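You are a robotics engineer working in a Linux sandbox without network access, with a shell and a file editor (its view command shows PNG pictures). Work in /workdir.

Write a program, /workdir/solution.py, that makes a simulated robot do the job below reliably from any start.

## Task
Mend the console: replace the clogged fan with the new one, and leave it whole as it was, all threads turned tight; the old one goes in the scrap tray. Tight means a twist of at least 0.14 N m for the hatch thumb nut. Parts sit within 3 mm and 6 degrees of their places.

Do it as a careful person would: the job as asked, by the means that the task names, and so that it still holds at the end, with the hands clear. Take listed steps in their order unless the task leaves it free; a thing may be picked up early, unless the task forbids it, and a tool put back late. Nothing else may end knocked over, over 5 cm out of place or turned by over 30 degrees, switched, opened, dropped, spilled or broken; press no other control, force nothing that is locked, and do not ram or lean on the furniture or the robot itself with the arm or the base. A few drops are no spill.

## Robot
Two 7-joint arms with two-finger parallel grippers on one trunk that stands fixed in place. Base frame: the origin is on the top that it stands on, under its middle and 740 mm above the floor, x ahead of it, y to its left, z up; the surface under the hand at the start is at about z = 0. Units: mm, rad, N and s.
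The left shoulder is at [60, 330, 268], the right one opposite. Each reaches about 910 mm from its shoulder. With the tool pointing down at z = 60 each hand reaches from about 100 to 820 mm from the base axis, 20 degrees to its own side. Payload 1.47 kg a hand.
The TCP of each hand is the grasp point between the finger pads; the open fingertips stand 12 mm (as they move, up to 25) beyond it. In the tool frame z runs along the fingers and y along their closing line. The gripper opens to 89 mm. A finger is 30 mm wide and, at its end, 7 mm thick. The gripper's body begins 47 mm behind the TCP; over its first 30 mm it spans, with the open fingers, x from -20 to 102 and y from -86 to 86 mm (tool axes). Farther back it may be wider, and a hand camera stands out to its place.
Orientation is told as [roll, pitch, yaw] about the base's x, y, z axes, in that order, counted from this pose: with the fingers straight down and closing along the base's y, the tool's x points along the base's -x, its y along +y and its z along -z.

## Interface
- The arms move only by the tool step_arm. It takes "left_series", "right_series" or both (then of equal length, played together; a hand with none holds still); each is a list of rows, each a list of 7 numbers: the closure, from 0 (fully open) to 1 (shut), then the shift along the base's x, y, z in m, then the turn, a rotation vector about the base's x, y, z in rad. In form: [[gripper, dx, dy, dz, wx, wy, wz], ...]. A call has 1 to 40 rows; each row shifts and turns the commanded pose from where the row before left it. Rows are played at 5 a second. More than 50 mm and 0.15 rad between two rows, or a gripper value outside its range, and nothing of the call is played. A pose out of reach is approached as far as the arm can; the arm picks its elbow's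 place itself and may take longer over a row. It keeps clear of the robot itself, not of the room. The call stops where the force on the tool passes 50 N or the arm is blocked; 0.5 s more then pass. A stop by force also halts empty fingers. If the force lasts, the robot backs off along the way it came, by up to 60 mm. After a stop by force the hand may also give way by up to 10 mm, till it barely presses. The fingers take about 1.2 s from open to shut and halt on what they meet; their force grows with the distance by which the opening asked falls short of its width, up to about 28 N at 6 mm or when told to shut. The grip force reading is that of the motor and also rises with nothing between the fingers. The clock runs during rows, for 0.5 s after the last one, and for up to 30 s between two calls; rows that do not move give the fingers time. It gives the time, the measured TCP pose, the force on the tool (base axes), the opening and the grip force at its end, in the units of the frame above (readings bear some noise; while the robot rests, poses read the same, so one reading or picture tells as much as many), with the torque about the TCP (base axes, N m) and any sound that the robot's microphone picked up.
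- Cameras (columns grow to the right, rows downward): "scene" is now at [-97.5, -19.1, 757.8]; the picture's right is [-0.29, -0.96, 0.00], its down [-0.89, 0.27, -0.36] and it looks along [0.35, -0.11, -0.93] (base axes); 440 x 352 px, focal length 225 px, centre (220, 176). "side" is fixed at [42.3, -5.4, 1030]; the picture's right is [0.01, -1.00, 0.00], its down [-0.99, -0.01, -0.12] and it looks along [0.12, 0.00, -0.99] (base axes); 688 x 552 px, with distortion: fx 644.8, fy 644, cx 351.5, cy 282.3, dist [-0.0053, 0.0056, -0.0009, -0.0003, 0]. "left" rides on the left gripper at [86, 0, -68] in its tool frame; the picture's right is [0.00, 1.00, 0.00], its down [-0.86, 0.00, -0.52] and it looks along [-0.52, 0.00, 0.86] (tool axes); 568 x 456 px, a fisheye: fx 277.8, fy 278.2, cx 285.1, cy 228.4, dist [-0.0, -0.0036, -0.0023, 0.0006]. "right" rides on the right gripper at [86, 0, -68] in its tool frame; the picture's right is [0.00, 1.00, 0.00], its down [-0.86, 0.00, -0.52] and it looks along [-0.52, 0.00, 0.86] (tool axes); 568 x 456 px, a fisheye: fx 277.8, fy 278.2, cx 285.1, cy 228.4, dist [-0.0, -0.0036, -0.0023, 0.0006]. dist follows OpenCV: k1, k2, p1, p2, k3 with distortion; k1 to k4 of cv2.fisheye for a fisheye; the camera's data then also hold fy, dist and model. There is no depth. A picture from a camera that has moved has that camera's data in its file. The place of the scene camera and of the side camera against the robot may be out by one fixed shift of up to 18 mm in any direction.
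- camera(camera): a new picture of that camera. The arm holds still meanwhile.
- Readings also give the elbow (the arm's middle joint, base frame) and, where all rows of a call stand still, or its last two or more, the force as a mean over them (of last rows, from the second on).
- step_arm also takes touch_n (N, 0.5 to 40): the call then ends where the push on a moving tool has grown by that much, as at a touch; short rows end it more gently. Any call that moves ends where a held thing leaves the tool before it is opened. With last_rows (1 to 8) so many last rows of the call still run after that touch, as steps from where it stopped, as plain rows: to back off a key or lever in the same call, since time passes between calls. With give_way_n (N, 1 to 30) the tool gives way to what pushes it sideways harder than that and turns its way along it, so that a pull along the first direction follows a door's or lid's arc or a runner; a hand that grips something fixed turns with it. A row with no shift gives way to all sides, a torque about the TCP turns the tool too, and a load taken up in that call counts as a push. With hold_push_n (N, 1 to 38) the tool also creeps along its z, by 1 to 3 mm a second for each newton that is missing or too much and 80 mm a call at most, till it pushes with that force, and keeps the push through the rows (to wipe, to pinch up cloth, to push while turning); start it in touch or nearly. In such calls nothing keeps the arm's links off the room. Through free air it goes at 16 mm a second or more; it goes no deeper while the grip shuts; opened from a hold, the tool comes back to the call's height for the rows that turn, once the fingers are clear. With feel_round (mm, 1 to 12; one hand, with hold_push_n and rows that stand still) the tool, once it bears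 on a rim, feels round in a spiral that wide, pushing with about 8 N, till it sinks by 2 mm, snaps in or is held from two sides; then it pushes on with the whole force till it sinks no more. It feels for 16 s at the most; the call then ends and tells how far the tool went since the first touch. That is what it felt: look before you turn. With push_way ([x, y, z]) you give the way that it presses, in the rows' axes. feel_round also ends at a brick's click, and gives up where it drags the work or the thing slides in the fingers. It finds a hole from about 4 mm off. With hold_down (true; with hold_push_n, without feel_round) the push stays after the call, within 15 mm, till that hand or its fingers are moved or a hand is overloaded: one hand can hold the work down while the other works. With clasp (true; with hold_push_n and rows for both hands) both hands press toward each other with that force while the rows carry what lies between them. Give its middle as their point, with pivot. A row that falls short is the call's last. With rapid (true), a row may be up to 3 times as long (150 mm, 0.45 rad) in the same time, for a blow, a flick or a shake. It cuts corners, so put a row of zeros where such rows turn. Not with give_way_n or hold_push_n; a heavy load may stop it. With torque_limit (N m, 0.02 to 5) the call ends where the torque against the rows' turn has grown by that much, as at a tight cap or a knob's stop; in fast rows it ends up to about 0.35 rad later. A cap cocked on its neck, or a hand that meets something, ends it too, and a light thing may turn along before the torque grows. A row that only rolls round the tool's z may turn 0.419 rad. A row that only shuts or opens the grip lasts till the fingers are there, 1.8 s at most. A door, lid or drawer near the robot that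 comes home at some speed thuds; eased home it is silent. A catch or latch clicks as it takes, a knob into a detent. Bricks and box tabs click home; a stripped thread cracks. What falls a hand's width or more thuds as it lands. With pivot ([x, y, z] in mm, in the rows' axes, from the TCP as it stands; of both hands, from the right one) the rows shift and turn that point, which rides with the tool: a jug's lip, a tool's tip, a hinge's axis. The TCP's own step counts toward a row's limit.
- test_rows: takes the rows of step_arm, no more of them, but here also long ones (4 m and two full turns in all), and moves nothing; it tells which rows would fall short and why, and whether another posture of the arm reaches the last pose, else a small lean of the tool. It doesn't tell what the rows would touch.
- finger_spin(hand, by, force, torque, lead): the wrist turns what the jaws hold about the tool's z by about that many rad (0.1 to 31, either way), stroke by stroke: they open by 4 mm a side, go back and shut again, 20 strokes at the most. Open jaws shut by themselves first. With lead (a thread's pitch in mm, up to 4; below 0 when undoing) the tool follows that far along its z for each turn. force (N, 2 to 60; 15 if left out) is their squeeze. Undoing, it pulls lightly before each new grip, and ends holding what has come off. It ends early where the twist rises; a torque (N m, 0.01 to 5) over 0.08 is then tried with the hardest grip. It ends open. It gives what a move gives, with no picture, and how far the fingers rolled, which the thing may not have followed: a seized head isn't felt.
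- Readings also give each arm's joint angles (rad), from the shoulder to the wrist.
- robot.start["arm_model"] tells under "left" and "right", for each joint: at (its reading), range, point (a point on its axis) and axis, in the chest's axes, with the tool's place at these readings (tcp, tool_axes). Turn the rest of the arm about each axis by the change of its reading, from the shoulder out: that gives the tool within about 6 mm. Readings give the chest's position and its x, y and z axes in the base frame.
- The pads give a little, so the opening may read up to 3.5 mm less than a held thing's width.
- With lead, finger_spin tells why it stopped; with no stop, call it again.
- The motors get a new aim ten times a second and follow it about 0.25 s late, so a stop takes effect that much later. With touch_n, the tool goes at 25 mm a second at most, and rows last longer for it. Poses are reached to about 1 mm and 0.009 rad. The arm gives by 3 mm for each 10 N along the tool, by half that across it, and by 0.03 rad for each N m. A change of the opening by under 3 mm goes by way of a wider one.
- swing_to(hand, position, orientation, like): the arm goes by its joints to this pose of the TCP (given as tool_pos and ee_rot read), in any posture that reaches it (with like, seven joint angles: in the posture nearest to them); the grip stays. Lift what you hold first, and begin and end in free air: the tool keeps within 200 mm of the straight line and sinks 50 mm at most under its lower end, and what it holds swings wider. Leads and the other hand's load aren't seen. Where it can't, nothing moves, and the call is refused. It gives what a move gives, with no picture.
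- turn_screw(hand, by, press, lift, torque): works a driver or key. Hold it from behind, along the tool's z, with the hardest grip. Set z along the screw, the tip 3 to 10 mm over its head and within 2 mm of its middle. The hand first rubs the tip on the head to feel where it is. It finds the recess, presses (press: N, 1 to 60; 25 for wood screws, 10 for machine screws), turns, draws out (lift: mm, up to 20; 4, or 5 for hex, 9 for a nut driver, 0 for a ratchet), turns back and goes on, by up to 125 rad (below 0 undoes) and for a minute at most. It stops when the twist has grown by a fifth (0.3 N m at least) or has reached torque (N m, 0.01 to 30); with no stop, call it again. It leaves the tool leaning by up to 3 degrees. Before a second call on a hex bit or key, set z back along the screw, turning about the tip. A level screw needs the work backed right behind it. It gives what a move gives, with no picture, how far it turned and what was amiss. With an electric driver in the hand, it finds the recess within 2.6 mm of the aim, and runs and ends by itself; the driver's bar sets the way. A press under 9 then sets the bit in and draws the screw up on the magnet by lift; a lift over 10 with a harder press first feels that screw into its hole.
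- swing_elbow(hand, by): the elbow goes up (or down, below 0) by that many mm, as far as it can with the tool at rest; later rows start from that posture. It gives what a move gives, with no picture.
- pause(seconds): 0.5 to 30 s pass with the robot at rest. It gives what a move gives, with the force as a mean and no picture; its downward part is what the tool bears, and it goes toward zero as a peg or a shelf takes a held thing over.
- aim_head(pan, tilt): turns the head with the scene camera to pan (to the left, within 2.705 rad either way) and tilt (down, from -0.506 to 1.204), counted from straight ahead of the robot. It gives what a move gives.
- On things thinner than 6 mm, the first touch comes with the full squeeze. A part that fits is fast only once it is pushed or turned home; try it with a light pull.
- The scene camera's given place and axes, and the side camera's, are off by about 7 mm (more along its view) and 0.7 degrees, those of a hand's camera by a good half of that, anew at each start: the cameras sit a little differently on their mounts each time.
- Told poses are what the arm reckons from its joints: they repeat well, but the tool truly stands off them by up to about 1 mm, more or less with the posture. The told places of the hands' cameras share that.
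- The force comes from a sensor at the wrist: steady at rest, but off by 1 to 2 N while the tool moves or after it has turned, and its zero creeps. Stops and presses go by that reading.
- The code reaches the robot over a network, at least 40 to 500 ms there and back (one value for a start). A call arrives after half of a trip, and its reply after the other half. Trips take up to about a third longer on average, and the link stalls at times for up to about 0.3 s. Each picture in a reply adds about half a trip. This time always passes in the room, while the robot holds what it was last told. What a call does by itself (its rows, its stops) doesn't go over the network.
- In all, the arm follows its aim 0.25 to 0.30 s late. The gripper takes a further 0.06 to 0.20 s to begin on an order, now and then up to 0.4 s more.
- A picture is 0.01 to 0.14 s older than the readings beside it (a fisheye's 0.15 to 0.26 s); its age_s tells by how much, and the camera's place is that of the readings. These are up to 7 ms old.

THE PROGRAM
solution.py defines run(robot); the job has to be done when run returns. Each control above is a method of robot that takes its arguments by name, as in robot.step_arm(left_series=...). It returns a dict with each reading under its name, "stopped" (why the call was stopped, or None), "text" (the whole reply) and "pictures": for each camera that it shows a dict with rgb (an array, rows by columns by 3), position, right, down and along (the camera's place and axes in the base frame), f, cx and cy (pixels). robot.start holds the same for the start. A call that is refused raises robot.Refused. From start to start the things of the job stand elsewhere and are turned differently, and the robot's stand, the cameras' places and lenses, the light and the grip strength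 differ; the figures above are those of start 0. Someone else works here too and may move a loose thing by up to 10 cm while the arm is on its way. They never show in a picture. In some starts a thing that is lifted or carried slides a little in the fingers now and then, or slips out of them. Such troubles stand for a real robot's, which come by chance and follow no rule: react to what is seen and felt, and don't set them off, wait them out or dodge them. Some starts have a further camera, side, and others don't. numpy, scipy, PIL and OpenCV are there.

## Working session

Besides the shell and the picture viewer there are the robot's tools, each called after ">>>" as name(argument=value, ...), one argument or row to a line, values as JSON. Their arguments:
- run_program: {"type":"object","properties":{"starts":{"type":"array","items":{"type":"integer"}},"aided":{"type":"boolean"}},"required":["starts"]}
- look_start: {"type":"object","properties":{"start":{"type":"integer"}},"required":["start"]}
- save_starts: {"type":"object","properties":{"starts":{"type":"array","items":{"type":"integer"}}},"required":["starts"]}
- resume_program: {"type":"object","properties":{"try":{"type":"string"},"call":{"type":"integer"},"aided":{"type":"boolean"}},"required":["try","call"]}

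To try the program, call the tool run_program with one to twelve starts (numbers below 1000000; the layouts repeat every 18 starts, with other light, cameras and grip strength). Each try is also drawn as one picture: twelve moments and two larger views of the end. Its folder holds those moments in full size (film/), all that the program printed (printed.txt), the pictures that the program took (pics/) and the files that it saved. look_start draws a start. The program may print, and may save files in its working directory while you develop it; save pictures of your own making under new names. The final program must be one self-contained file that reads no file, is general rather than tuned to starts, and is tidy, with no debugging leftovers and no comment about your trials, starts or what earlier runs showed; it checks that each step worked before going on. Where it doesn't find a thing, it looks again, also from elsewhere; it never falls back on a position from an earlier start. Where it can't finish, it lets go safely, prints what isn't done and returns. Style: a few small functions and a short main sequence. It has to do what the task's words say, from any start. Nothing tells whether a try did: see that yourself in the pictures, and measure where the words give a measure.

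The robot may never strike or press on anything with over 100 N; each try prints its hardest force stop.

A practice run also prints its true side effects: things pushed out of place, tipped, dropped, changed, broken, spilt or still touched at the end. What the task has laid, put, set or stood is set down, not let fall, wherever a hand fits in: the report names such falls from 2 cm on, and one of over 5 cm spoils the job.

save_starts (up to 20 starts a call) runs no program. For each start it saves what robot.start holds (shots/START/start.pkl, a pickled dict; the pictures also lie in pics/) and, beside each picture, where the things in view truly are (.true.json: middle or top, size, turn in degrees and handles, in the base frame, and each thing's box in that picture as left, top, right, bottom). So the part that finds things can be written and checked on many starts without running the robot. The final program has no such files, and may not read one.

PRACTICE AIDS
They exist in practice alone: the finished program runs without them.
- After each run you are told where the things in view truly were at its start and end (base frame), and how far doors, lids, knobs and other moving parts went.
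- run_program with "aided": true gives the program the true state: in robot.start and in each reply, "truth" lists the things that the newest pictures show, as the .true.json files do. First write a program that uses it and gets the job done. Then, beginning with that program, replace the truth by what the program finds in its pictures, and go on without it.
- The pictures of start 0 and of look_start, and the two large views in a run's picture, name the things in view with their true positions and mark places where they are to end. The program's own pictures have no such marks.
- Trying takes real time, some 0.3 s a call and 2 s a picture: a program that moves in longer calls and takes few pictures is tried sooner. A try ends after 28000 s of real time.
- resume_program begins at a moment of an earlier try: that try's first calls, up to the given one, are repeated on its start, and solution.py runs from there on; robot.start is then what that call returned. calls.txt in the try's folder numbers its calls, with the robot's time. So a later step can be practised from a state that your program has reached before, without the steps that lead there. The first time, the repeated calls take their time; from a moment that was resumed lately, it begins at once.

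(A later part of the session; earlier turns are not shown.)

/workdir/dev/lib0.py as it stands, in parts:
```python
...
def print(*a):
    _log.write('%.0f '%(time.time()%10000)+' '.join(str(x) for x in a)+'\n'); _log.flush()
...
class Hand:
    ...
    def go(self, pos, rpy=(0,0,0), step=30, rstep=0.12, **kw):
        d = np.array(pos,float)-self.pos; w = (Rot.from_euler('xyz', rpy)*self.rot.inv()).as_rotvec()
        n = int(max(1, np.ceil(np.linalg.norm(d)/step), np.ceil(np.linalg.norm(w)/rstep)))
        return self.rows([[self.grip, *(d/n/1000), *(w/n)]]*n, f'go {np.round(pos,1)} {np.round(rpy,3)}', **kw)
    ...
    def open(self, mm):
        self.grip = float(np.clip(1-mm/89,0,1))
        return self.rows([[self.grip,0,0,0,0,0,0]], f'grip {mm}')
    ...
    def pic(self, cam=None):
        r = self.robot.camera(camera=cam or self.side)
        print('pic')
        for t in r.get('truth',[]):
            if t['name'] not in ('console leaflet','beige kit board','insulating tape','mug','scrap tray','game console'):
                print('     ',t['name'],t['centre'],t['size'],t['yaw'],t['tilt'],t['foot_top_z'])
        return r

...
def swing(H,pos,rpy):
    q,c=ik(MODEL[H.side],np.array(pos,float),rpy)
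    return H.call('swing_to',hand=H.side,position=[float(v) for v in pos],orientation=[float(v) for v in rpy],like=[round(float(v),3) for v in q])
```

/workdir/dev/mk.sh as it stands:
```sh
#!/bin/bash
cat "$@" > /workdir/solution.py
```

View /workdir/pics/g.png

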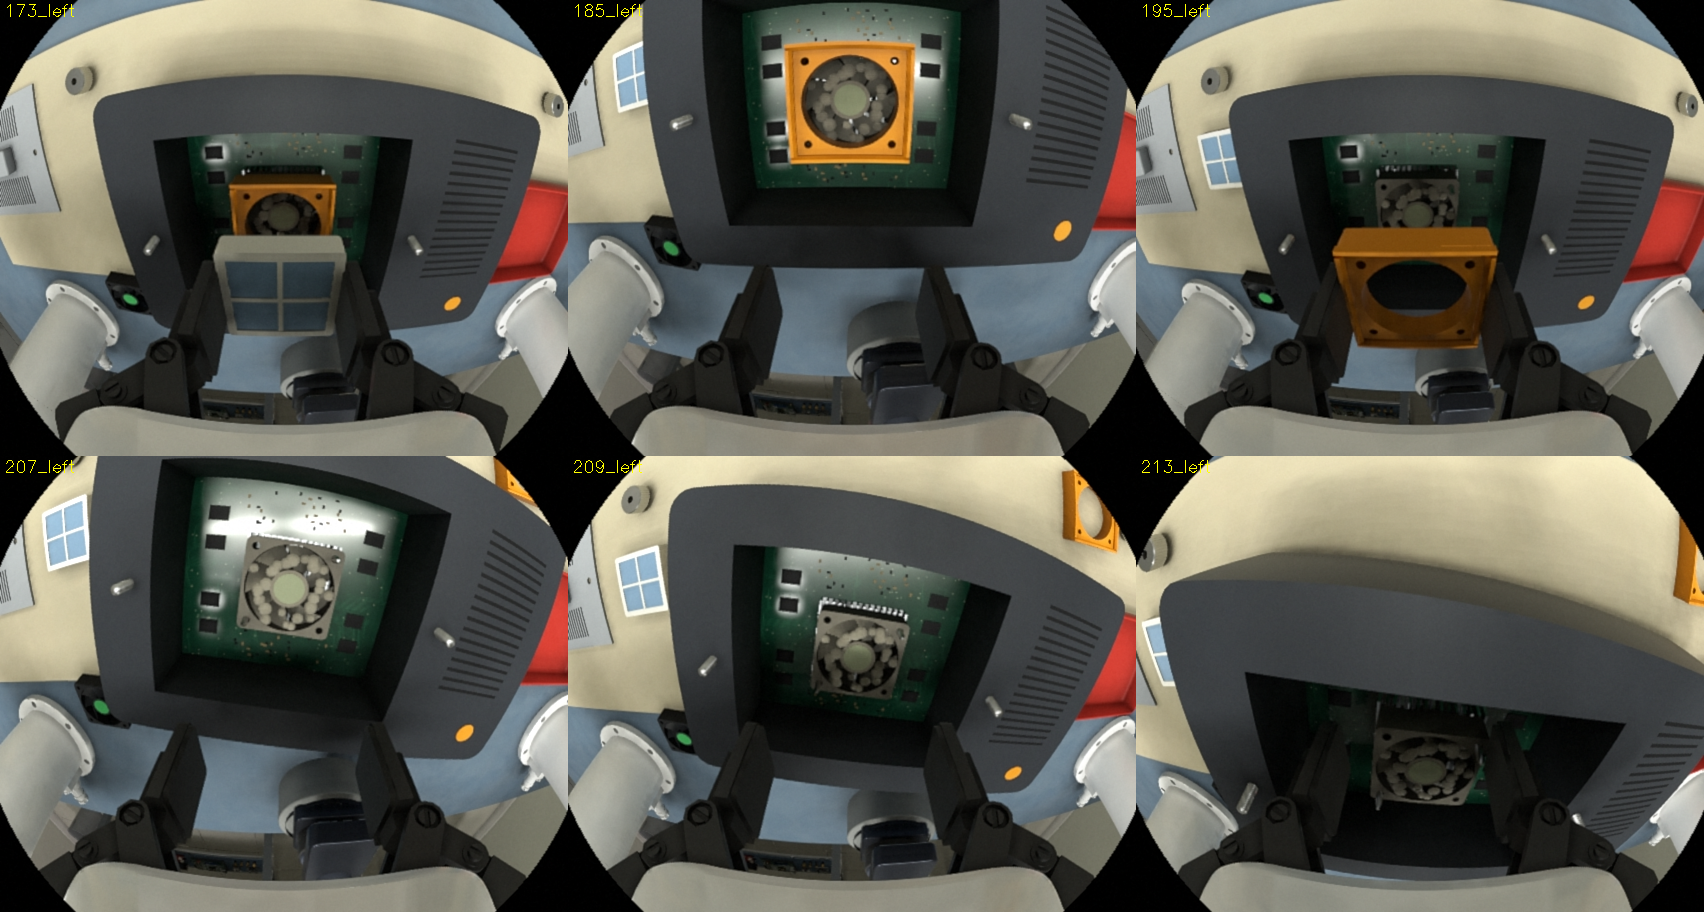

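```bash
cd /workdir; d=runs/010_start0; grep -v "new fan\|thumb nut\|service hatch\|^[0-9]*     " $d/log.txt | sed 's/ T=.* w=/ w=/; s/ q=.*\] |/ |/' | cut -c1-420 | sed -n '18,21p'; grep -h heard runs/0*/log.txt runs/0*/printed.txt | cut -c1-60; python3 - <<'E'
import cv2,numpy as np
d='runs/010_start0/pics/'
a=cv2.resize(cv2.imread(d+'255_right.png')[40:280,160:400],None,fx=2.5,fy=2.5,interpolation=cv2.INTER_CUBIC)
a=(255*(a/255.)**0.6).astype(np.uint8)
b=cv2.resize(cv2.imread(d+'229_left.png')[30:270,120:360],None,fx=2.5,fy=2.5,interpolation=cv2.INTER_CUBIC)
c=cv2.resize(cv2.imread(d+'256_scene.png')[20:320,40:340],None,fx=2,fy=2,interpolation=cv2.INTER_CUBIC)
cv2.imwrite('pics/g.png',np.hstack([a,b,c]))
E
```

```text
3125 go [275 205  50] [0.    0.    3.141] t=389.9 p=[274.8,205.1,50.1] r=[0.0,-0.004,-3.142] F=[0.1,0.0,-0.3] w=50.0 g=27.4 | 
3128 go [275 205  20] [0.    0.    3.141] t=391.9 p=[274.5,205.4,35.5] r=[0.009,-0.002,3.138] F=[-0.2,0.1,-0.1] w=50.0 g=27.3 | stops so far: 1, the hardest at 50 N / stopped in row 8 (left hand): the force on the tool passed its limit at 50 N (the readings are from after the stop); the commanded pose is now the measured one
3130 grip 62 t=393.1 p=[274.6,206.7,35.4] r=[0.019,-0.003,3.14] F=[-0.4,5.5,1.4] w=61.2 g=0.1 | stops so far: 1, the hardest at 50 N
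3132 by [0, 0, 40] t=394.1 p=[274.8,205.5,75.8] r=[0.011,0.001,3.138] F=[0.0,-0.2,0.0] w=61.9 g=0.1 | stops so far: 1, the hardest at 50 N
3156 by [0, 0, 20] t=409.4 p=[235.9,45.1,92.9] r=[0.0,-0.002
```

View /workdir/pics/g.png

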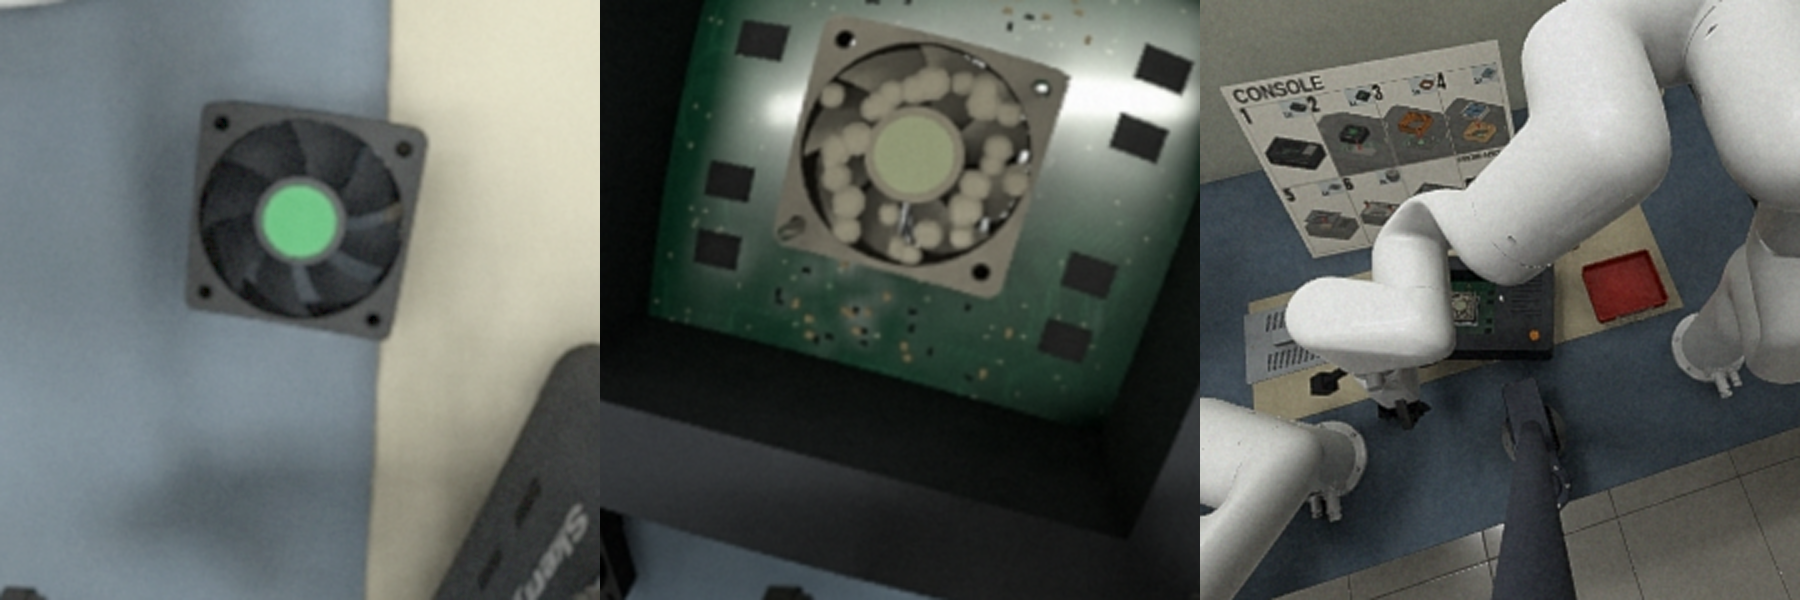

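```bash
cd /workdir; cat > dev/e8.py <<'E'

FANS=[(123,210,-8),(182,248,160),(215,225,-34),(65,197,-161),(199,243,-121),(182,228,-177),(191,273,124),(210,262,-3),(147,224,177),(305,318,70),(356,287,179)]
def code(t):
    if 'every row' in t: return 'ok   '
    c='arm' if 'other arm' in t else 'bod' if "robot's body" in t else 'rch'
    return c+('+ ' if 'another posture' in t else '  ')
def run(robot):
    L=Hand(robot,'left'); R=Hand(robot,'right')
    k={374.0:0,309.0:1,375.4:2}[robot.start['left_tool_pos'][0]]
    if k<2:
        p,y=(([60,700,260],3.14),([-110,660,260],3.14))[k]
        L.go([330,560,340],[0,0,0.7]); swing(L,p,[0,0,y]); R.r=L.r
        swing(R,[220,100,200],[0,0,-1.57]); H=R; y0=-1.57; ys=(-4.5,0.3)
        L.pic('side'); L.pic()
    else:
        R.go([380,-450,340],[0,0,-0.5]); L.r=R.r
        swing(L,[300,200,200],[0,0,2.3]); H=L; y0=2.3; ys=(-0.5,5.3)
    for x,y,a in FANS:
        out=[]
        for j in range(-8,8):
            yaw=np.radians(a)+j*np.pi/2
            if not ys[0]<yaw<ys[1]: continue
            res=[]
            for tilt in ((0,) if k<2 else (0,0.35,-0.35)):
                d=(np.array([x,y,30])-H.pos)/1000
                ax=np.array([-np.sin(yaw),np.cos(yaw),0])*tilt
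                t=robot.test_rows(**{H.side+'_series':[[0.3,0,0,0,0,0,yaw-y0],[0.3,d[0],d[1],-0.06,*ax],[0.3,0,0,d[2]+0.06,0,0,0]]})['text']
                res.append(code(t))
            out.append(f'{np.degrees(yaw):5.0f}:'+''.join(res))
        print((x,y),' '.join(out))
E
dev/mk.sh dev/lib0.py dev/model.py dev/e8.py
```

```text
(no output)
```

>>> run_program(
  starts=[0,1,2],
)

```text
start 0: the program ran to its end; ended at 13 s after 38 calls; force stops 0; side effects: none; picture: runs/011_start0/film.png
truly, at the start (base frame, mm): new fan middle [123.0, 210.0, 11.0], turned -8.0 degrees; service hatch middle [237.0, 45.0, 83.0], turned -90.0 degrees; hatch thumb nut middle [237.0, 120.0, 85.0], turned -90.0 degrees; hatch thumb nut middle [237.0, -30.0, 85.0], turned -90.0 degrees; scrap tray top [207.0, -225.0, 10.0], turned -90.0 degrees; console leaflet middle [524.0, 101.0, 133.0], turned -94.0 degrees; game console middle [237.0, 15.0, 47.0], turned -90.0 degrees; beige kit board middle [262.0, 60.0, 3.0], turned -90.0 degrees; scrap tray middle [207.0, -225.0, 20.0], turned -90.0 degrees; insulating tape middle [610.0, -260.0, 10.0], turned -90.0 degrees
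truly, at the end (base frame, mm): new fan middle [123.0, 210.0, 11.0], turned -8.0 degrees; service hatch middle [237.0, 45.0, 83.0], turned -90.0 degrees; hatch thumb nut middle [237.0, 120.0, 85.0], turned -90.0 degrees; hatch thumb nut middle [237.0, -30.0, 85.0], turned -90.0 degrees; scrap tray top [207.0, -225.0, 10.0], turned -90.0 degrees; game console middle [237.0, 15.0, 47.0], turned -90.0 degrees; beige kit board middle [262.0, 60.0, 3.0], turned -90.0 degrees; console leaflet middle [524.0, 101.0, 133.0], turned -94.0 degrees; scrap tray middle [207.0, -225.0, 20.0], turned -90.0 degrees

start 1: the program ran to its end; ended at 18 s after 38 calls; force stops 0; side effects: none; picture: runs/011_start1/film.png
truly, at the start (base frame, mm): new fan middle [182.0, 248.0, 12.0], turned 160.0 degrees; service hatch middle [287.0, 95.0, 83.0], turned -90.0 degrees; hatch thumb nut middle [287.0, 170.0, 85.0], turned -90.0 degrees; hatch thumb nut middle [287.0, 20.0, 85.0], turned -90.0 degrees; scrap tray top [257.0, -175.0, 10.0], turned -90.0 degrees; game console middle [287.0, 65.0, 47.0], turned -90.0 degrees; beige kit board middle [312.0, 110.0, 3.0], turned -90.0 degrees; scrap tray middle [257.0, -175.0, 20.0], turned -90.0 degrees; console leaflet middle [571.0, 190.0, 133.0], turned -92.0 degrees; insulating tape middle [660.0, -210.0, 10.0], turned -90.0 degrees; mug middle [630.0, -350.0, 48.0], turned -50.0 degrees
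truly, at the end (base frame, mm): new fan middle [182.0, 248.0, 12.0], turned 160.0 degrees; service hatch middle [287.0, 95.0, 83.0], turned -90.0 degrees; hatch thumb nut middle [287.0, 170.0, 85.0], turned -90.0 degrees; hatch thumb nut middle [287.0, 20.0, 85.0], turned -90.0 degrees; scrap tray top [257.0, -175.0, 10.0], turned -90.0 degrees; game console middle [287.0, 65.0, 47.0], turned -90.0 degrees; beige kit board middle [312.0, 110.0, 3.0], turned -90.0 degrees; scrap tray middle [257.0, -175.0, 20.0], turned -90.0 degrees; console leaflet middle [571.0, 190.0, 133.0], turned -92.0 degrees

start 2: the program ran to its end; ended at 25 s after 125 calls; force stops 0; side effects: none; picture: runs/011_start2/film.png
truly, at the start (base frame, mm): new fan middle [215.0, 225.0, 14.0], turned -34.0 degrees; service hatch middle [287.0, -5.0, 83.0], turned -90.0 degrees; hatch thumb nut middle [287.0, 70.0, 85.0], turned -90.0 degrees; hatch thumb nut middle [287.0, -80.0, 85.0], turned -90.0 degrees; scrap tray top [257.0, -275.0, 10.0], turned -90.0 degrees; console leaflet middle [570.0, -13.0, 133.0], turned -87.0 degrees; game console middle [287.0, -35.0, 47.0], turned -90.0 degrees; beige kit board middle [312.0, 10.0, 3.0], turned -90.0 degrees; scrap tray middle [257.0, -275.0, 20.0], turned -90.0 degrees; mug middle [630.0, -450.0, 48.0], turned -50.0 degrees; insulating tape middle [660.0, -310.0, 10.0], turned -90.0 degrees
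truly, at the end (base frame, mm): new fan middle [215.0, 225.0, 14.0], turned -34.0 degrees; service hatch middle [287.0, -5.0, 83.0], turned -90.0 degrees; hatch thumb nut middle [287.0, 70.0, 85.0], turned -90.0 degrees; hatch thumb nut middle [287.0, -80.0, 85.0], turned -90.0 degrees; scrap tray top [257.0, -275.0, 10.0], turned -90.0 degrees; beige kit board middle [312.0, 10.0, 3.0], turned -90.0 degrees; game console middle [287.0, -35.0, 47.0], turned -90.0 degrees; console leaflet middle [570.0, -13.0, 133.0], turned -87.0 degrees; mug middle [630.0, -450.0, 48.0], turned -50.0 degrees; scrap tray middle [257.0, -275.0, 20.0], turned -90.0 degrees
```

```bash
cd /workdir; for d in $(ls -d runs/* | tail -3); do echo $d; sed 's/ F=.* w=/ w=/' $d/log.txt | cut -c1-250; done
```

```text
runs/011_start0
3514 go [330 560 340] [0.  0.  0.7] t=3.4 p=[330.8,559.7,340.4] r=[0.002,-0.001,0.7] w=88.9 g=0.1 q=[0.939,-1.129,-0.864,2.04,-0.819,1.906,-2.304] e=[-56.1,555.1,423.9] | 
3518 swing_to {'hand': 'left', 'position': [60.0, 700.0, 260.0], 'orientation': [0.0, 0.0, 3.14], 'like': [-1.571, -0.356, -0.0, 2.304, -0.0, 1.193, -1.573]} t=7.0 p=[60.4,699.6,259.7] r=[0.0,-0.003,-3.14] w=88.9 g=0.0 q=[-1.548,-0.356,-0.017,2.306,-
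3521 swing_to {'hand': 'right', 'position': [220.0, 100.0, 200.0], 'orientation': [0.0, 0.0, -1.57], 'like': [1.215, -0.006, -0.0, 2.131, 0.0, 1.016, -0.357]} t=10.2 p=[219.3,99.7,199.8] r=[0.0,0.0,-1.571] w=88.9 g=0.0 q=[1.056,-0.007,0.161,2.133,0.0
3523 pic
3526 pic
3528 (123, 210)  -188:arm     -98:arm      -8:arm  
3530 (182, 248)  -200:arm    -110:arm     -20:arm  
3531 (215, 225)  -214:ok     -124:ok      -34:arm+ 
3534 (65, 197)  -251:arm+   -161:arm     -71:arm  
3536 (199, 243)  -211:arm    -121:arm     -31:arm  
3539 (182, 228)  -177:arm+    -87:arm+      3:arm+ 
3542 (191, 273)  -236:arm    -146:arm     -56:arm  
3544 (210, 262)  -183:arm     -93:arm      -3:arm  
3546 (147, 224)  -183:arm     -93:arm      -3:arm  
3547 (305, 318)  -200:ok     -110:ok      -20:arm+ 
3548 (356, 287)  -181:ok      -91:ok       -1:ok   
runs/011_start1
3515 go [330 560 340] [0.  0.  0.7] t=2.9 p=[329.7,560.8,339.7] r=[-0.004,0.005,0.7] w=88.8 g=0.0 q=[0.77,-0.963,-0.881,2.059,-0.695,1.765,-2.438] e=[-71.0,513.0,462.9] | 
3519 swing_to {'hand': 'left', 'position': [-110.0, 660.0, 260.0], 'orientation': [0.0, 0.0, 3.14], 'like': [-2.047, -0.352, -0.0, 2.301, -0.0, 1.193, -2.048]} t=7.2 p=[-110.1,660.1,260.4] r=[-0.005,0.0,3.14] w=88.8 g=0.1 q=[-1.967,-0.356,-0.072,2.30
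3523 swing_to {'hand': 'right', 'position': [220.0, 100.0, 200.0], 'orientation': [0.0, 0.0, -1.57], 'like': [1.215, -0.006, -0.0, 2.131, 0.0, 1.016, -0.357]} t=10.5 p=[219.8,100.2,200.1] r=[0.003,-0.002,-1.571] w=88.8 g=0.1 q=[0.81,-0.005,0.407,2.12
3524 pic
3526 pic
3529 (123, 210)  -188:arm     -98:arm      -8:arm  
3531 (182, 248)  -200:arm+   -110:arm     -20:arm  
3532 (215, 225)  -214:ok     -124:ok      -34:ok   
3535 (65, 197)  -251:arm+   -161:arm     -71:arm  
3538 (199, 243)  -211:arm+   -121:arm+    -31:arm  
3540 (182, 228)  -177:arm+    -87:arm+      3:arm+ 
3542 (191, 273)  -236:arm+   -146:arm     -56:arm  
3545 (210, 262)  -183:arm+    -93:arm+     -3:arm+ 
3547 (147, 224)  -183:arm+    -93:arm+     -3:arm+ 
3548 (305, 318)  -200:ok     -110:ok      -20:ok   
3549 (356, 287)  -181:ok      -91:ok       -1:ok   
runs/011_start2
3514 go [ 380 -450  340] [ 0.   0.  -0.5] t=2.3 p=[379.6,-450.3,339.8] r=[0.004,-0.002,-0.496] w=88.9 g=0.0 q=[1.107,-1.012,-0.841,2.098,-0.703,1.791,-2.26] e=[-8.1,-552.9,453.0] | 
3516 swing_to {'hand': 'left', 'position': [300.0, 200.0, 200.0], 'orientation': [0.0, 0.0, 2.3], 'like': [0.496, -0.685, 0.0, 2.712, -0.0, 1.115, -0.346]} t=5.6 p=[299.7,200.2,199.9] r=[0.0,-0.002,2.304] w=88.9 g=0.0 q=[0.48,-0.682,0.016,2.71,0.01,1
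3526 (123, 210)    -8:rch  ok   bod      82:rch+ bod  ok      172:rch  bod  ok      262:rch  ok   bod  
3534 (182, 248)   -20:bod  ok   bod      70:bod  bod  ok      160:rch+ bod  ok      250:bod  ok   bod  
3538 (215, 225)    56:ok   ok   ok      146:ok   rch  ok      236:ok   ok   ok   
3549 (65, 197)    19:bod  bod  bod     109:rch+ bod  ok      199:bod  bod  bod     289:bod  bod  bod  
3555 (199, 243)    59:rch+ bod  ok      149:rch+ rch  ok      239:rch  ok   bod  
3564 (182, 228)     3:rch+ ok   rch      93:rch+ rch+ ok      183:rch+ rch  ok      273:rch+ ok   bod+ 
3569 (191, 273)    34:rch  ok   bod     124:rch+ rch  ok      214:rch  bod  ok   
3576 (210, 262)    -3:rch+ ok   rch      87:rch+ rch  ok      177:rch+ rch  ok      267:rch+ ok   rch  
3584 (147, 224)    -3:rch+ ok   bod      87:rch+ rch  ok      177:rch+ bod  ok      267:rch+ ok   bod  
3589 (305, 318)   -20:ok   ok   bod+     70:ok   ok   ok      160:ok   bod+ ok      250:ok   ok   ok   
3593 (356, 287)    -1:ok   ok   ok       89:ok   ok   ok      179:ok   ok   ok      269:ok   ok   ok   
```

```bash
cd /workdir; cat > dev/vis0.py <<'E'
import numpy as np, cv2, json, glob
from scipy.spatial.transform import Rotation as Rot
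from scipy.optimize import least_squares
def load(run,k,cam='*'):
    f=sorted(glob.glob(f'/workdir/runs/{run}*/pics/{k}_{cam}.png'))[0]
    p=json.load(open(f[:-4]+'.json')); p['rgb']=cv2.imread(f)[:,:,::-1].copy(); return p
class View:
    def __init__(s,p,fix=np.zeros(6)):
        s.p=p; s.rgb=p['rgb'].astype(np.float32); s.set(fix)
    def set(s,fix):
        p=s.p; R=Rot.from_matrix(np.array([p['right'],p['down'],p['along']]).T).as_matrix()
        s.pos=np.array(p['position'])+R@fix[:3]; s.R=R@Rot.from_rotvec(fix[3:]).as_matrix()
    def project(s,P):
        c=(P-s.pos)@s.R; p=s.p
        r=np.hypot(c[...,0],c[...,1])+1e-9; th=np.arctan2(r,c[...,2]); k=p['dist']; t2=th*th
        d=th*(1+t2*(k[0]+t2*(k[1]+t2*(k[2]+t2*k[3]))))/r
        return np.stack([p['f']*d*c[...,0]+p['cx'],p['fy']*d*c[...,1]+p['cy']],-1)
    def sample(s,P,img=None):
        uv=s.project(P).astype(np.float32)
        return cv2.remap(s.rgb if img is None else img,uv[...,0],uv[...,1],cv2.INTER_CUBIC)
    def top(s,c,half,res):
        xs=np.arange(half[0],-half[0]-1e-6,-res); ys=np.arange(half[1],-half[1]-1e-6,-res)
        X,Y=np.meshgrid(xs,ys,indexing='ij')
        return s.sample(np.stack([X+c[0],Y+c[1],0*X+c[2]],-1))
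def ruler(im,half,res,step=10,gamma=1):
    im=(255*(np.clip(im,0,255)/255)**gamma).astype(np.uint8)[:,:,::-1].copy()
    for v in range(-int(half[0]//step)*step,int(half[0])+1,step):
        r=int(round((half[0]-v)/res)); cv2.line(im,(0,r),(8,r),(0,255,255)); cv2.putText(im,str(v),(10,r+4),0,0.35,(0,255,255))
    for v in range(-int(half[1]//step)*step,int(half[1])+1,step):
        c=int(round((half[1]-v)/res)); cv2.line(im,(c,0),(c,8),(0,255,255)); cv2.putText(im,str(v),(c-8,20),0,0.35,(0,255,255))
    return im
E
python3 - <<'E'
import sys; sys.path.insert(0,'/workdir/dev')
from vis0 import *
ims=[]
for k in ('004','006'):
    v=View(load('004',k)); ims.append(ruler(v.top((237,15,77),(100,145),0.35),(100,145),0.35))
cv2.imwrite('/workdir/pics/g.png',np.hstack(ims))
E
```

```text
(no output)
```

View /workdir/pics/g.png

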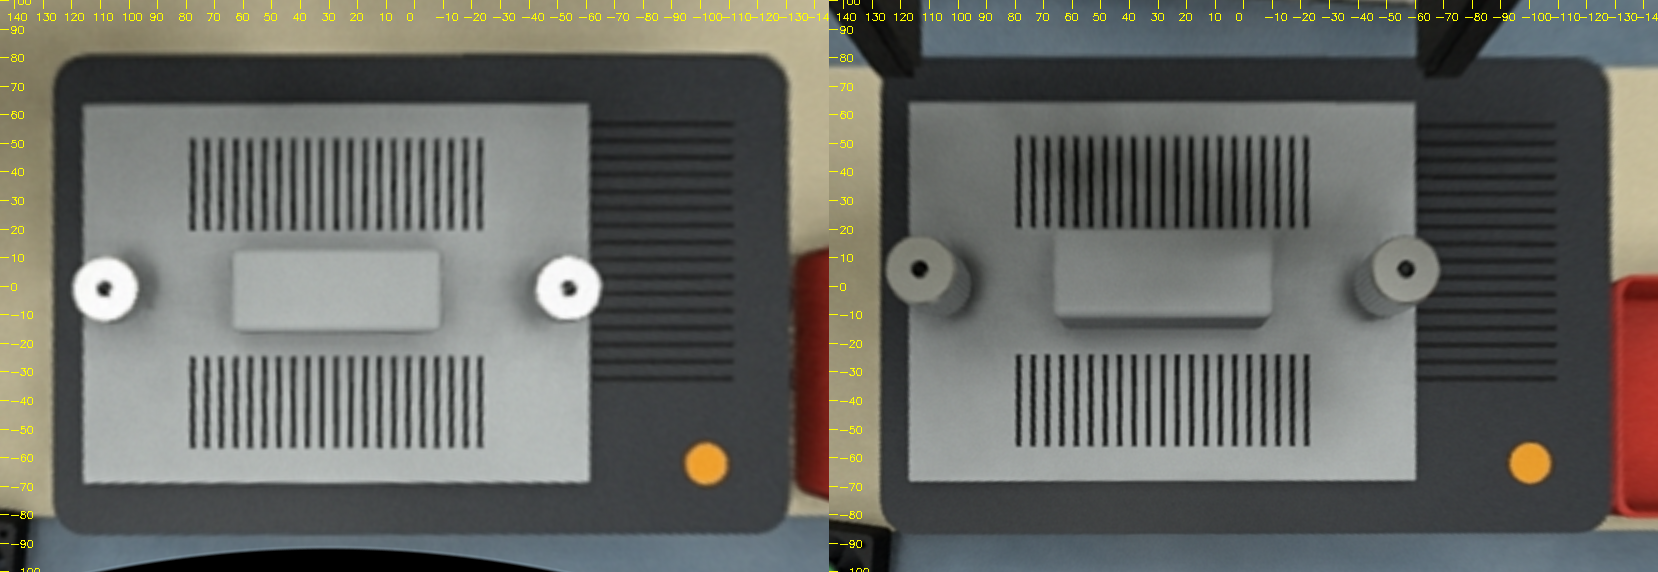

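```bash
cd /workdir; cat >> dev/vis0.py <<'E'

LUM=np.array([1,1,1])/3
def line(a,b,z,towards,colour,step=3.0,trim=1.0):
    a,b=np.array(a,float),np.array(b,float); L=np.linalg.norm(b-a); t=(b-a)/L
    s=np.linspace(trim,L-trim,max(1,int(round((L-2*trim)/step))+1))
    n=np.array([-t[1],t[0]]); n*=np.sign(n@towards)
    return np.array([[*(a+k*t),z,*t,0,*n,0,*colour] for k in s])
def rect(c,h,z,colour,step=3.0,trim=1.0):
    x,y=c; a,b=h
    return np.vstack([line((x+s*a,y-b),(x+s*a,y+b),z,(s,0),colour,step,trim) for s in (1,-1)]+[line((x-a,y+s*b),(x+a,y+s*b),z,(0,s),colour,step,trim) for s in (1,-1)])
def ring(c,r,z,colour,n=24):
    a=np.arange(n)*2*np.pi/n
    return np.array([[c[0]+r*np.cos(k),c[1]+r*np.sin(k),z,-np.sin(k),np.cos(k),0,np.cos(k),np.sin(k),0,*colour] for k in a])
def place(pose,P): return Rot.from_rotvec(pose[3:]).apply(P)+pose[:3]
def hits(view,pose,E,reach):
    uv=view.project(place(pose,E[:,:3])); t=view.project(place(pose,E[:,:3]+.2*E[:,3:6]))-uv; o=view.project(place(pose,E[:,:3]+.2*E[:,6:9]))-uv
    t/=np.linalg.norm(t,axis=1)[:,None]; n=t[:,::-1]*[1,-1]; k=(n*o).sum(1); n*=np.sign(k)[:,None]
    r=np.maximum(np.abs(k)/.2*reach,1.2); s=np.arange(-np.ceil(r.max())-1.5,np.ceil(r.max())+1.6,.5)
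    prof=0
    for d in (-1,0,1):
        q=(uv[:,None]+s[None,:,None]*n[:,None]+d*t[:,None]).astype(np.float32)
        prof=prof+cv2.remap(view.rgb,q[...,0],q[...,1],cv2.INTER_CUBIC)/3
    g=(prof[:,4:]+prof[:,3:-1]-prof[:,1:-3]-prof[:,:-4])/3; s=s[2:-2]
    w=E[:,None,9:12]
    g=np.where(np.abs(w).sum(2)>0,(g*w).sum(2),np.linalg.norm(g,axis=2)/1.7)
    peak=(g[:,1:-1]>=g[:,:-2])&(g[:,1:-1]>g[:,2:])&(np.abs(s[1:-1])<=r[:,None])
    i=np.argmax(g[:,1:-1]*peak,1); j=np.arange(len(E))
    a,b,c=g[j,i],g[j,i+1],g[j,i+2]
    off=s[i+1]+.25*(a-c)/np.minimum(a-2*b+c,-1e-6)
    h,wd=view.rgb.shape[:2]
    ok=peak[j,i]&(b>2.5)&(uv[:,0]>5)&(uv[:,0]<wd-5)&(uv[:,1]>5)&(uv[:,1]<h-5)
    return uv+off[:,None]*n,n,ok,b,np.abs(k)/.2
def fit(view,pose,E,reaches,sigma=None):
    p0=pose.copy(); sg=np.array([1e3]*6) if sigma is None else np.array(sigma)
    for r in reaches:
        h,n,ok,b,k=hits(view,pose,E,r); sc=max(.3,r*np.median(k)/4)
        f=lambda p: np.r_[((view.project(place(p,E[ok,:3]))-h[ok])*n[ok]).sum(1)]
        pose=least_squares(lambda p:np.r_[f(p),np.repeat((p-p0)/sg*.1,100)],pose,loss='cauchy',f_scale=sc,x_scale=[1,1,1,.01,.01,.01]).x
    e=f(pose)
    return pose,(h,n,ok),np.mean(np.abs(e)<.7)*ok.mean(),np.median(np.abs(e))
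OUT=rect((0,0),(66,88),3,-LUM,4,3)
SLOTS=np.vstack([rect((s*38,y),(16,1),3,LUM,7,1) for s in (1,-1) for y in np.arange(-50,51,5)])
HATCH=np.vstack([OUT,SLOTS])
E
python3 - <<'E'
import sys; sys.path.insert(0,'/workdir/dev')
from vis0 import *
np.set_printoptions(precision=3,suppress=True,linewidth=150)
V=[]
for run,k in (('004','004'),('004','006'),('004','016'),('004','026'),('009','133')):
    v=View(load(run,k)); p=np.array([237,45,74,0,0,0.])
    p,*_=fit(v,p,OUT,[8,4,2]); p,H,q,m=fit(v,p,HATCH,[1.5,1,1]); print(k,p,q,m); V.append((v,H))
    h,n,ok,b,kk=hits(v,p,HATCH,1); e=((h-v.project(place(p,HATCH[:,:3])))*n).sum(1)/kk
    o=np.arange(len(HATCH))<len(OUT); nx=np.abs(HATCH[:,6])>.5; outer=(HATCH[:,6]*HATCH[:,0]>0)
    print('   outline x,y',np.median(e[ok&o&nx]),np.median(e[ok&o&~nx]),'slot side',np.median(e[ok&~o&~nx]),'ends',np.median(e[ok&~o&nx&outer]),np.median(e[ok&~o&nx&~outer]))
def f(x):
    r=[]
    for v,(h,n,ok) in V:
        v.set(x[:6]); r.append(((v.project(place(np.array([237,45,74,0,0,0.]),HATCH[ok,:3]))-h[ok])*n[ok]).sum(1))
    return np.concatenate(r)
s=least_squares(f,np.zeros(6),loss='cauchy',f_scale=.5); print(s.x,np.median(np.abs(f(s.x))))
np.save('/workdir/dev/fix0.npy',s.x)
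for v,_ in V: print(fit(v,np.array([237,45,74,0,0,0.]),HATCH,[1.5,1,1])[0])
E
```

```text
004 [234.436  42.459  75.277  -0.      0.004   0.001] 0.9878048780487805 0.0816692756896996
   outline x,y -0.03126463133867165 0.10319816222934802 slot side 0.031071575998343065 ends -0.12081204537525742 0.03328421149400457
006 [234.864  43.382  74.999   0.003   0.005   0.001] 0.9817073170731708 0.1304364854883772
   outline x,y -0.039035472993306716 0.061197719433750276 slot side -0.10593696834169786 ends -0.043239333791734 -0.05406838857181414
016 [234.921  43.606  74.506   0.005   0.006   0.001] 0.8612804878048781 0.1072654709061583
   outline x,y -0.02172772226096303 0.0688166302876093 slot side -0.05983901363288396 ends -0.025722992634003412 0.08882799779018423
026 [235.558  43.3    75.122   0.002   0.003   0.001] 0.7515243902439025 0.12158789295869066
   outline x,y -0.0013213003270917867 0.03381161678261009 slot side -0.044745327933780686 ends 0.0011225802706214564 0.10929187469254154
133 [240.027  42.084  74.979  -0.001   0.002   0.001] 0.7560975609756098 0.16130243029838426
   outline x,y -0.11377663846664747 0.04743295626112545 slot side -0.05565089717574638 ends 0.08684372334059855 -0.1339629414411583
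[ 1.294  1.672  1.827 -0.     0.002  0.005] 0.44117950414109974
[236.897  44.726  74.579   0.004   0.004  -0.003]
[237.293  45.142  74.318   0.007   0.005  -0.002]
[237.104  45.201  73.514   0.009   0.006  -0.002]
[237.721  44.738  74.126   0.006   0.002  -0.003]
[238.584  44.487  74.304  -0.001   0.007  -0.002]
```

```bash
cd /workdir; python3 - <<'E'
import sys; sys.path.insert(0,'/workdir/dev')
from vis0 import *
fix=np.load('/workdir/dev/fix0.npy')
ims=[]; h=(36,36); res=0.14
for k,c,g in (('163',(237,45,73),1),('185',(237,45,65),1),('185',(237,45,61),1),('255',(123,210,18),0.55),('229',(242,62,49),0.8),('203',(338,-144,22),1)):
    v=View(load('010',k),fix if k!='255' else np.zeros(6)); ims.append(ruler(v.top(c,h,res),h,res,5,g))
cv2.imwrite('/workdir/pics/g.png',np.vstack([np.hstack(ims[:3]),np.hstack(ims[3:])]))
E
```

```text
(no output)
```

View /workdir/pics/g.png

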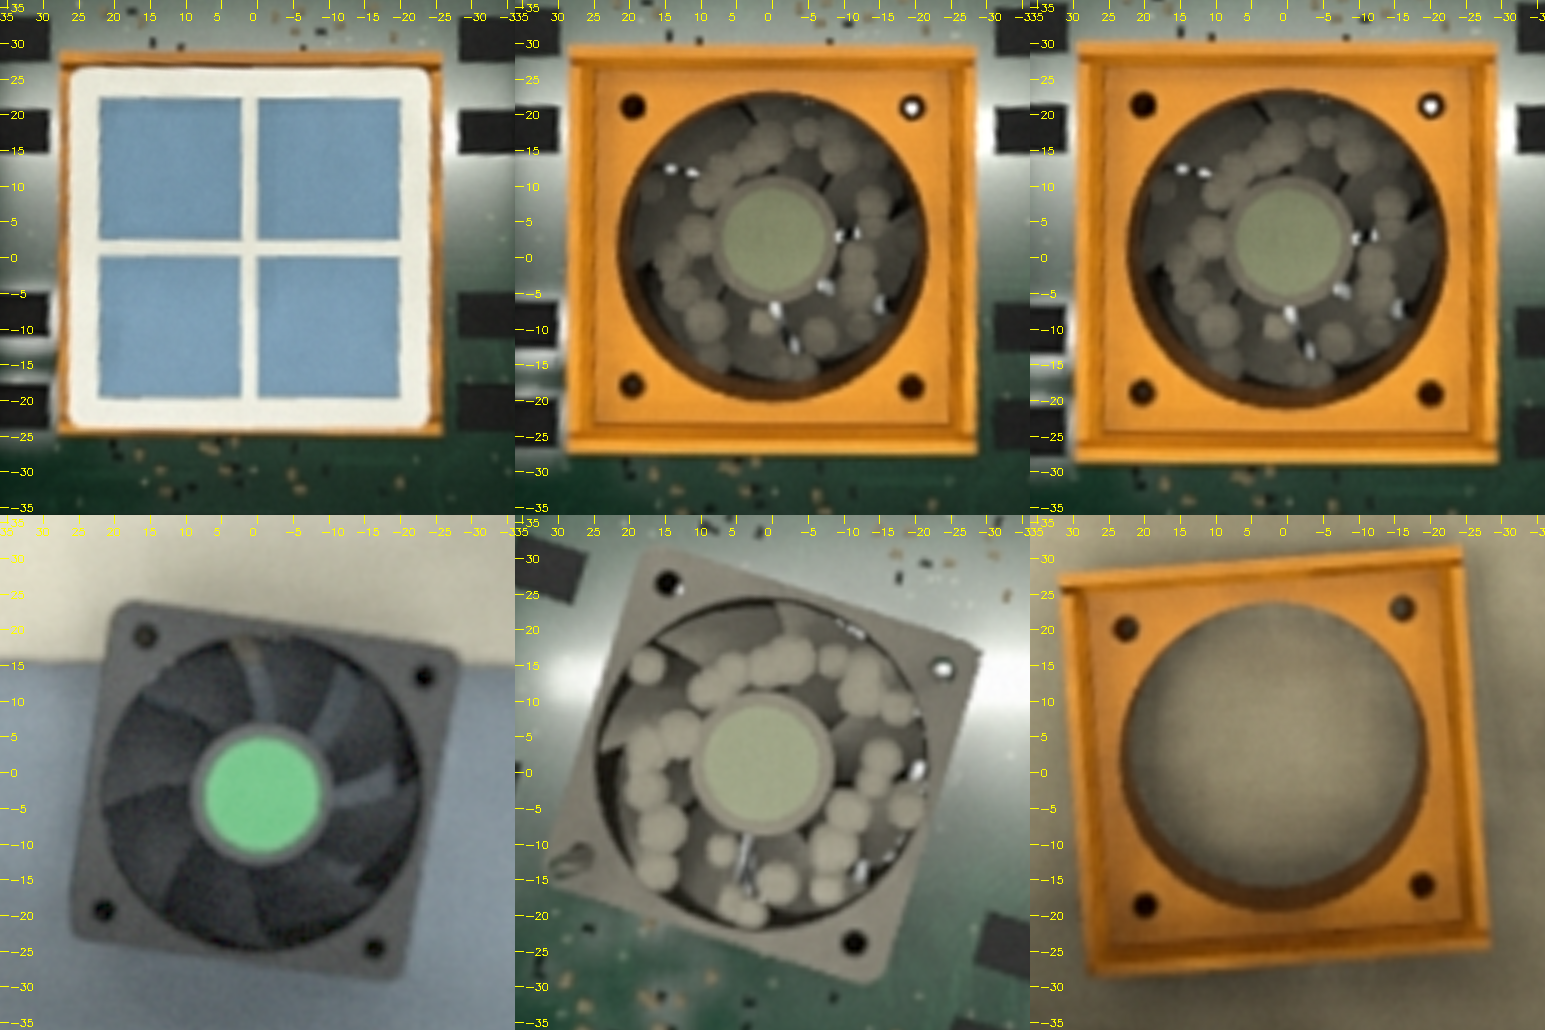

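```bash
cd /workdir; python3 - <<'E'
import sys,re,pickle; sys.path.insert(0,'/workdir/dev')
from vis0 import *
np.set_printoptions(precision=4,suppress=True,linewidth=150)
DOWN=np.diag([-1.,1,-1])
L=open('runs/010_start0/log.txt').read().split('\n')
pics=sorted(glob.glob('runs/010_start0/pics/*_left.json'))[1:]
k=0; last=None
def rel(p,pos,rpy):
    R=Rot.from_euler('xyz',rpy).as_matrix()@DOWN
    C=np.array([p['right'],p['down'],p['along']]).T
    return R.T@(np.array(p['position'])-pos), Rot.from_matrix(R.T@C).as_euler('xyz')
for l in L:
    m=re.search(r' p=(\[.*?\]) r=(\[.*?\])',l)
    if m: last=eval(m[1]),eval(m[2])
    if l.endswith(' pic') and k<len(pics):
        if k%3==0: print(*rel(json.load(open(pics[k])),*last))
        k+=1
for i in range(4):
    s=pickle.load(open(f'shots/{i}/start.pkl','rb'))
    for h in ('left','right'): print(i,h,*rel(s['pictures'][h],s[h+'_tool_pos'],s[h+'_ee_rot']))
fix=np.load('/workdir/dev/fix0.npy')
v=View(load('010','185'),fix); a=ruler(v.top((237,15,74),(95,140),0.35),(95,140),0.35,10,0.6)
v=View(load('010','213'),fix); 
# plane through finger fronts
tcp=np.array([237.2,44.3,69.3]); ys=np.arange(90,-90,-.33); zs=np.arange(70,-30,-.33)
Z,Y=np.meshgrid(zs,ys,indexing='ij'); im=v.sample(np.stack([0*Z+tcp[0]+17,Y+tcp[1],Z+tcp[2]],-1))
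v=View(load('010','195'),fix); tcp=np.array([236.5,45,135.3]); im2=v.sample(np.stack([0*Z+tcp[0]+17,Y+tcp[1],Z+tcp[2]],-1))
b=np.vstack([ruler(i,(70,90),.33,10,0.5) for i in (im2,im)])
H=max(a.shape[0],b.shape[0]); pad=lambda x:np.pad(x,((0,H-x.shape[0]),(0,0),(0,0)))
cv2.imwrite('/workdir/pics/g.png',np.hstack([pad(a),pad(b)]))
E
```

```text
[ 87.6344  -0.5019 -67.8249] [-0.5435 -0.0016  1.5718]
[ 88.1362  -0.4766 -68.223 ] [-0.5472  0.0007  1.57  ]
[ 87.4976  -0.2603 -67.7628] [-0.5437 -0.0018  1.5703]
[ 87.5386  -0.2389 -67.5632] [-0.5452 -0.0046  1.5714]
[ 87.5028  -0.5355 -67.8397] [-0.5441 -0.0013  1.5708]
[ 87.6003  -0.4618 -67.5017] [-0.5432 -0.0014  1.5714]
[ 85.9376  -0.708  -67.6307] [-0.5448  0.0007  1.5732]
0 left [ 85.5   0.2 -67.6] [-0.5431  0.0015  1.5695]
0 right [ 86.7   0.1 -68.1] [-0.5426  0.0014  1.5698]
1 left [ 86.1021  -0.2198 -67.9006] [-0.5419 -0.0013  1.5708]
1 right [ 86.5998   0.1732 -67.8   ] [-0.5418 -0.0003  1.5703]
2 left [ 87.2042  -0.8    -67.9387] [-0.5427 -0.0019  1.5685]
2 right [ 86.3      0.0726 -68.    ] [-0.5426 -0.0011  1.5704]
3 left [ 87.5  -0.1 -67.8] [-0.5447 -0.0001  1.5699]
3 right [ 86.4004  -0.1272 -68.    ] [-0.5444  0.0001  1.572 ]
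```

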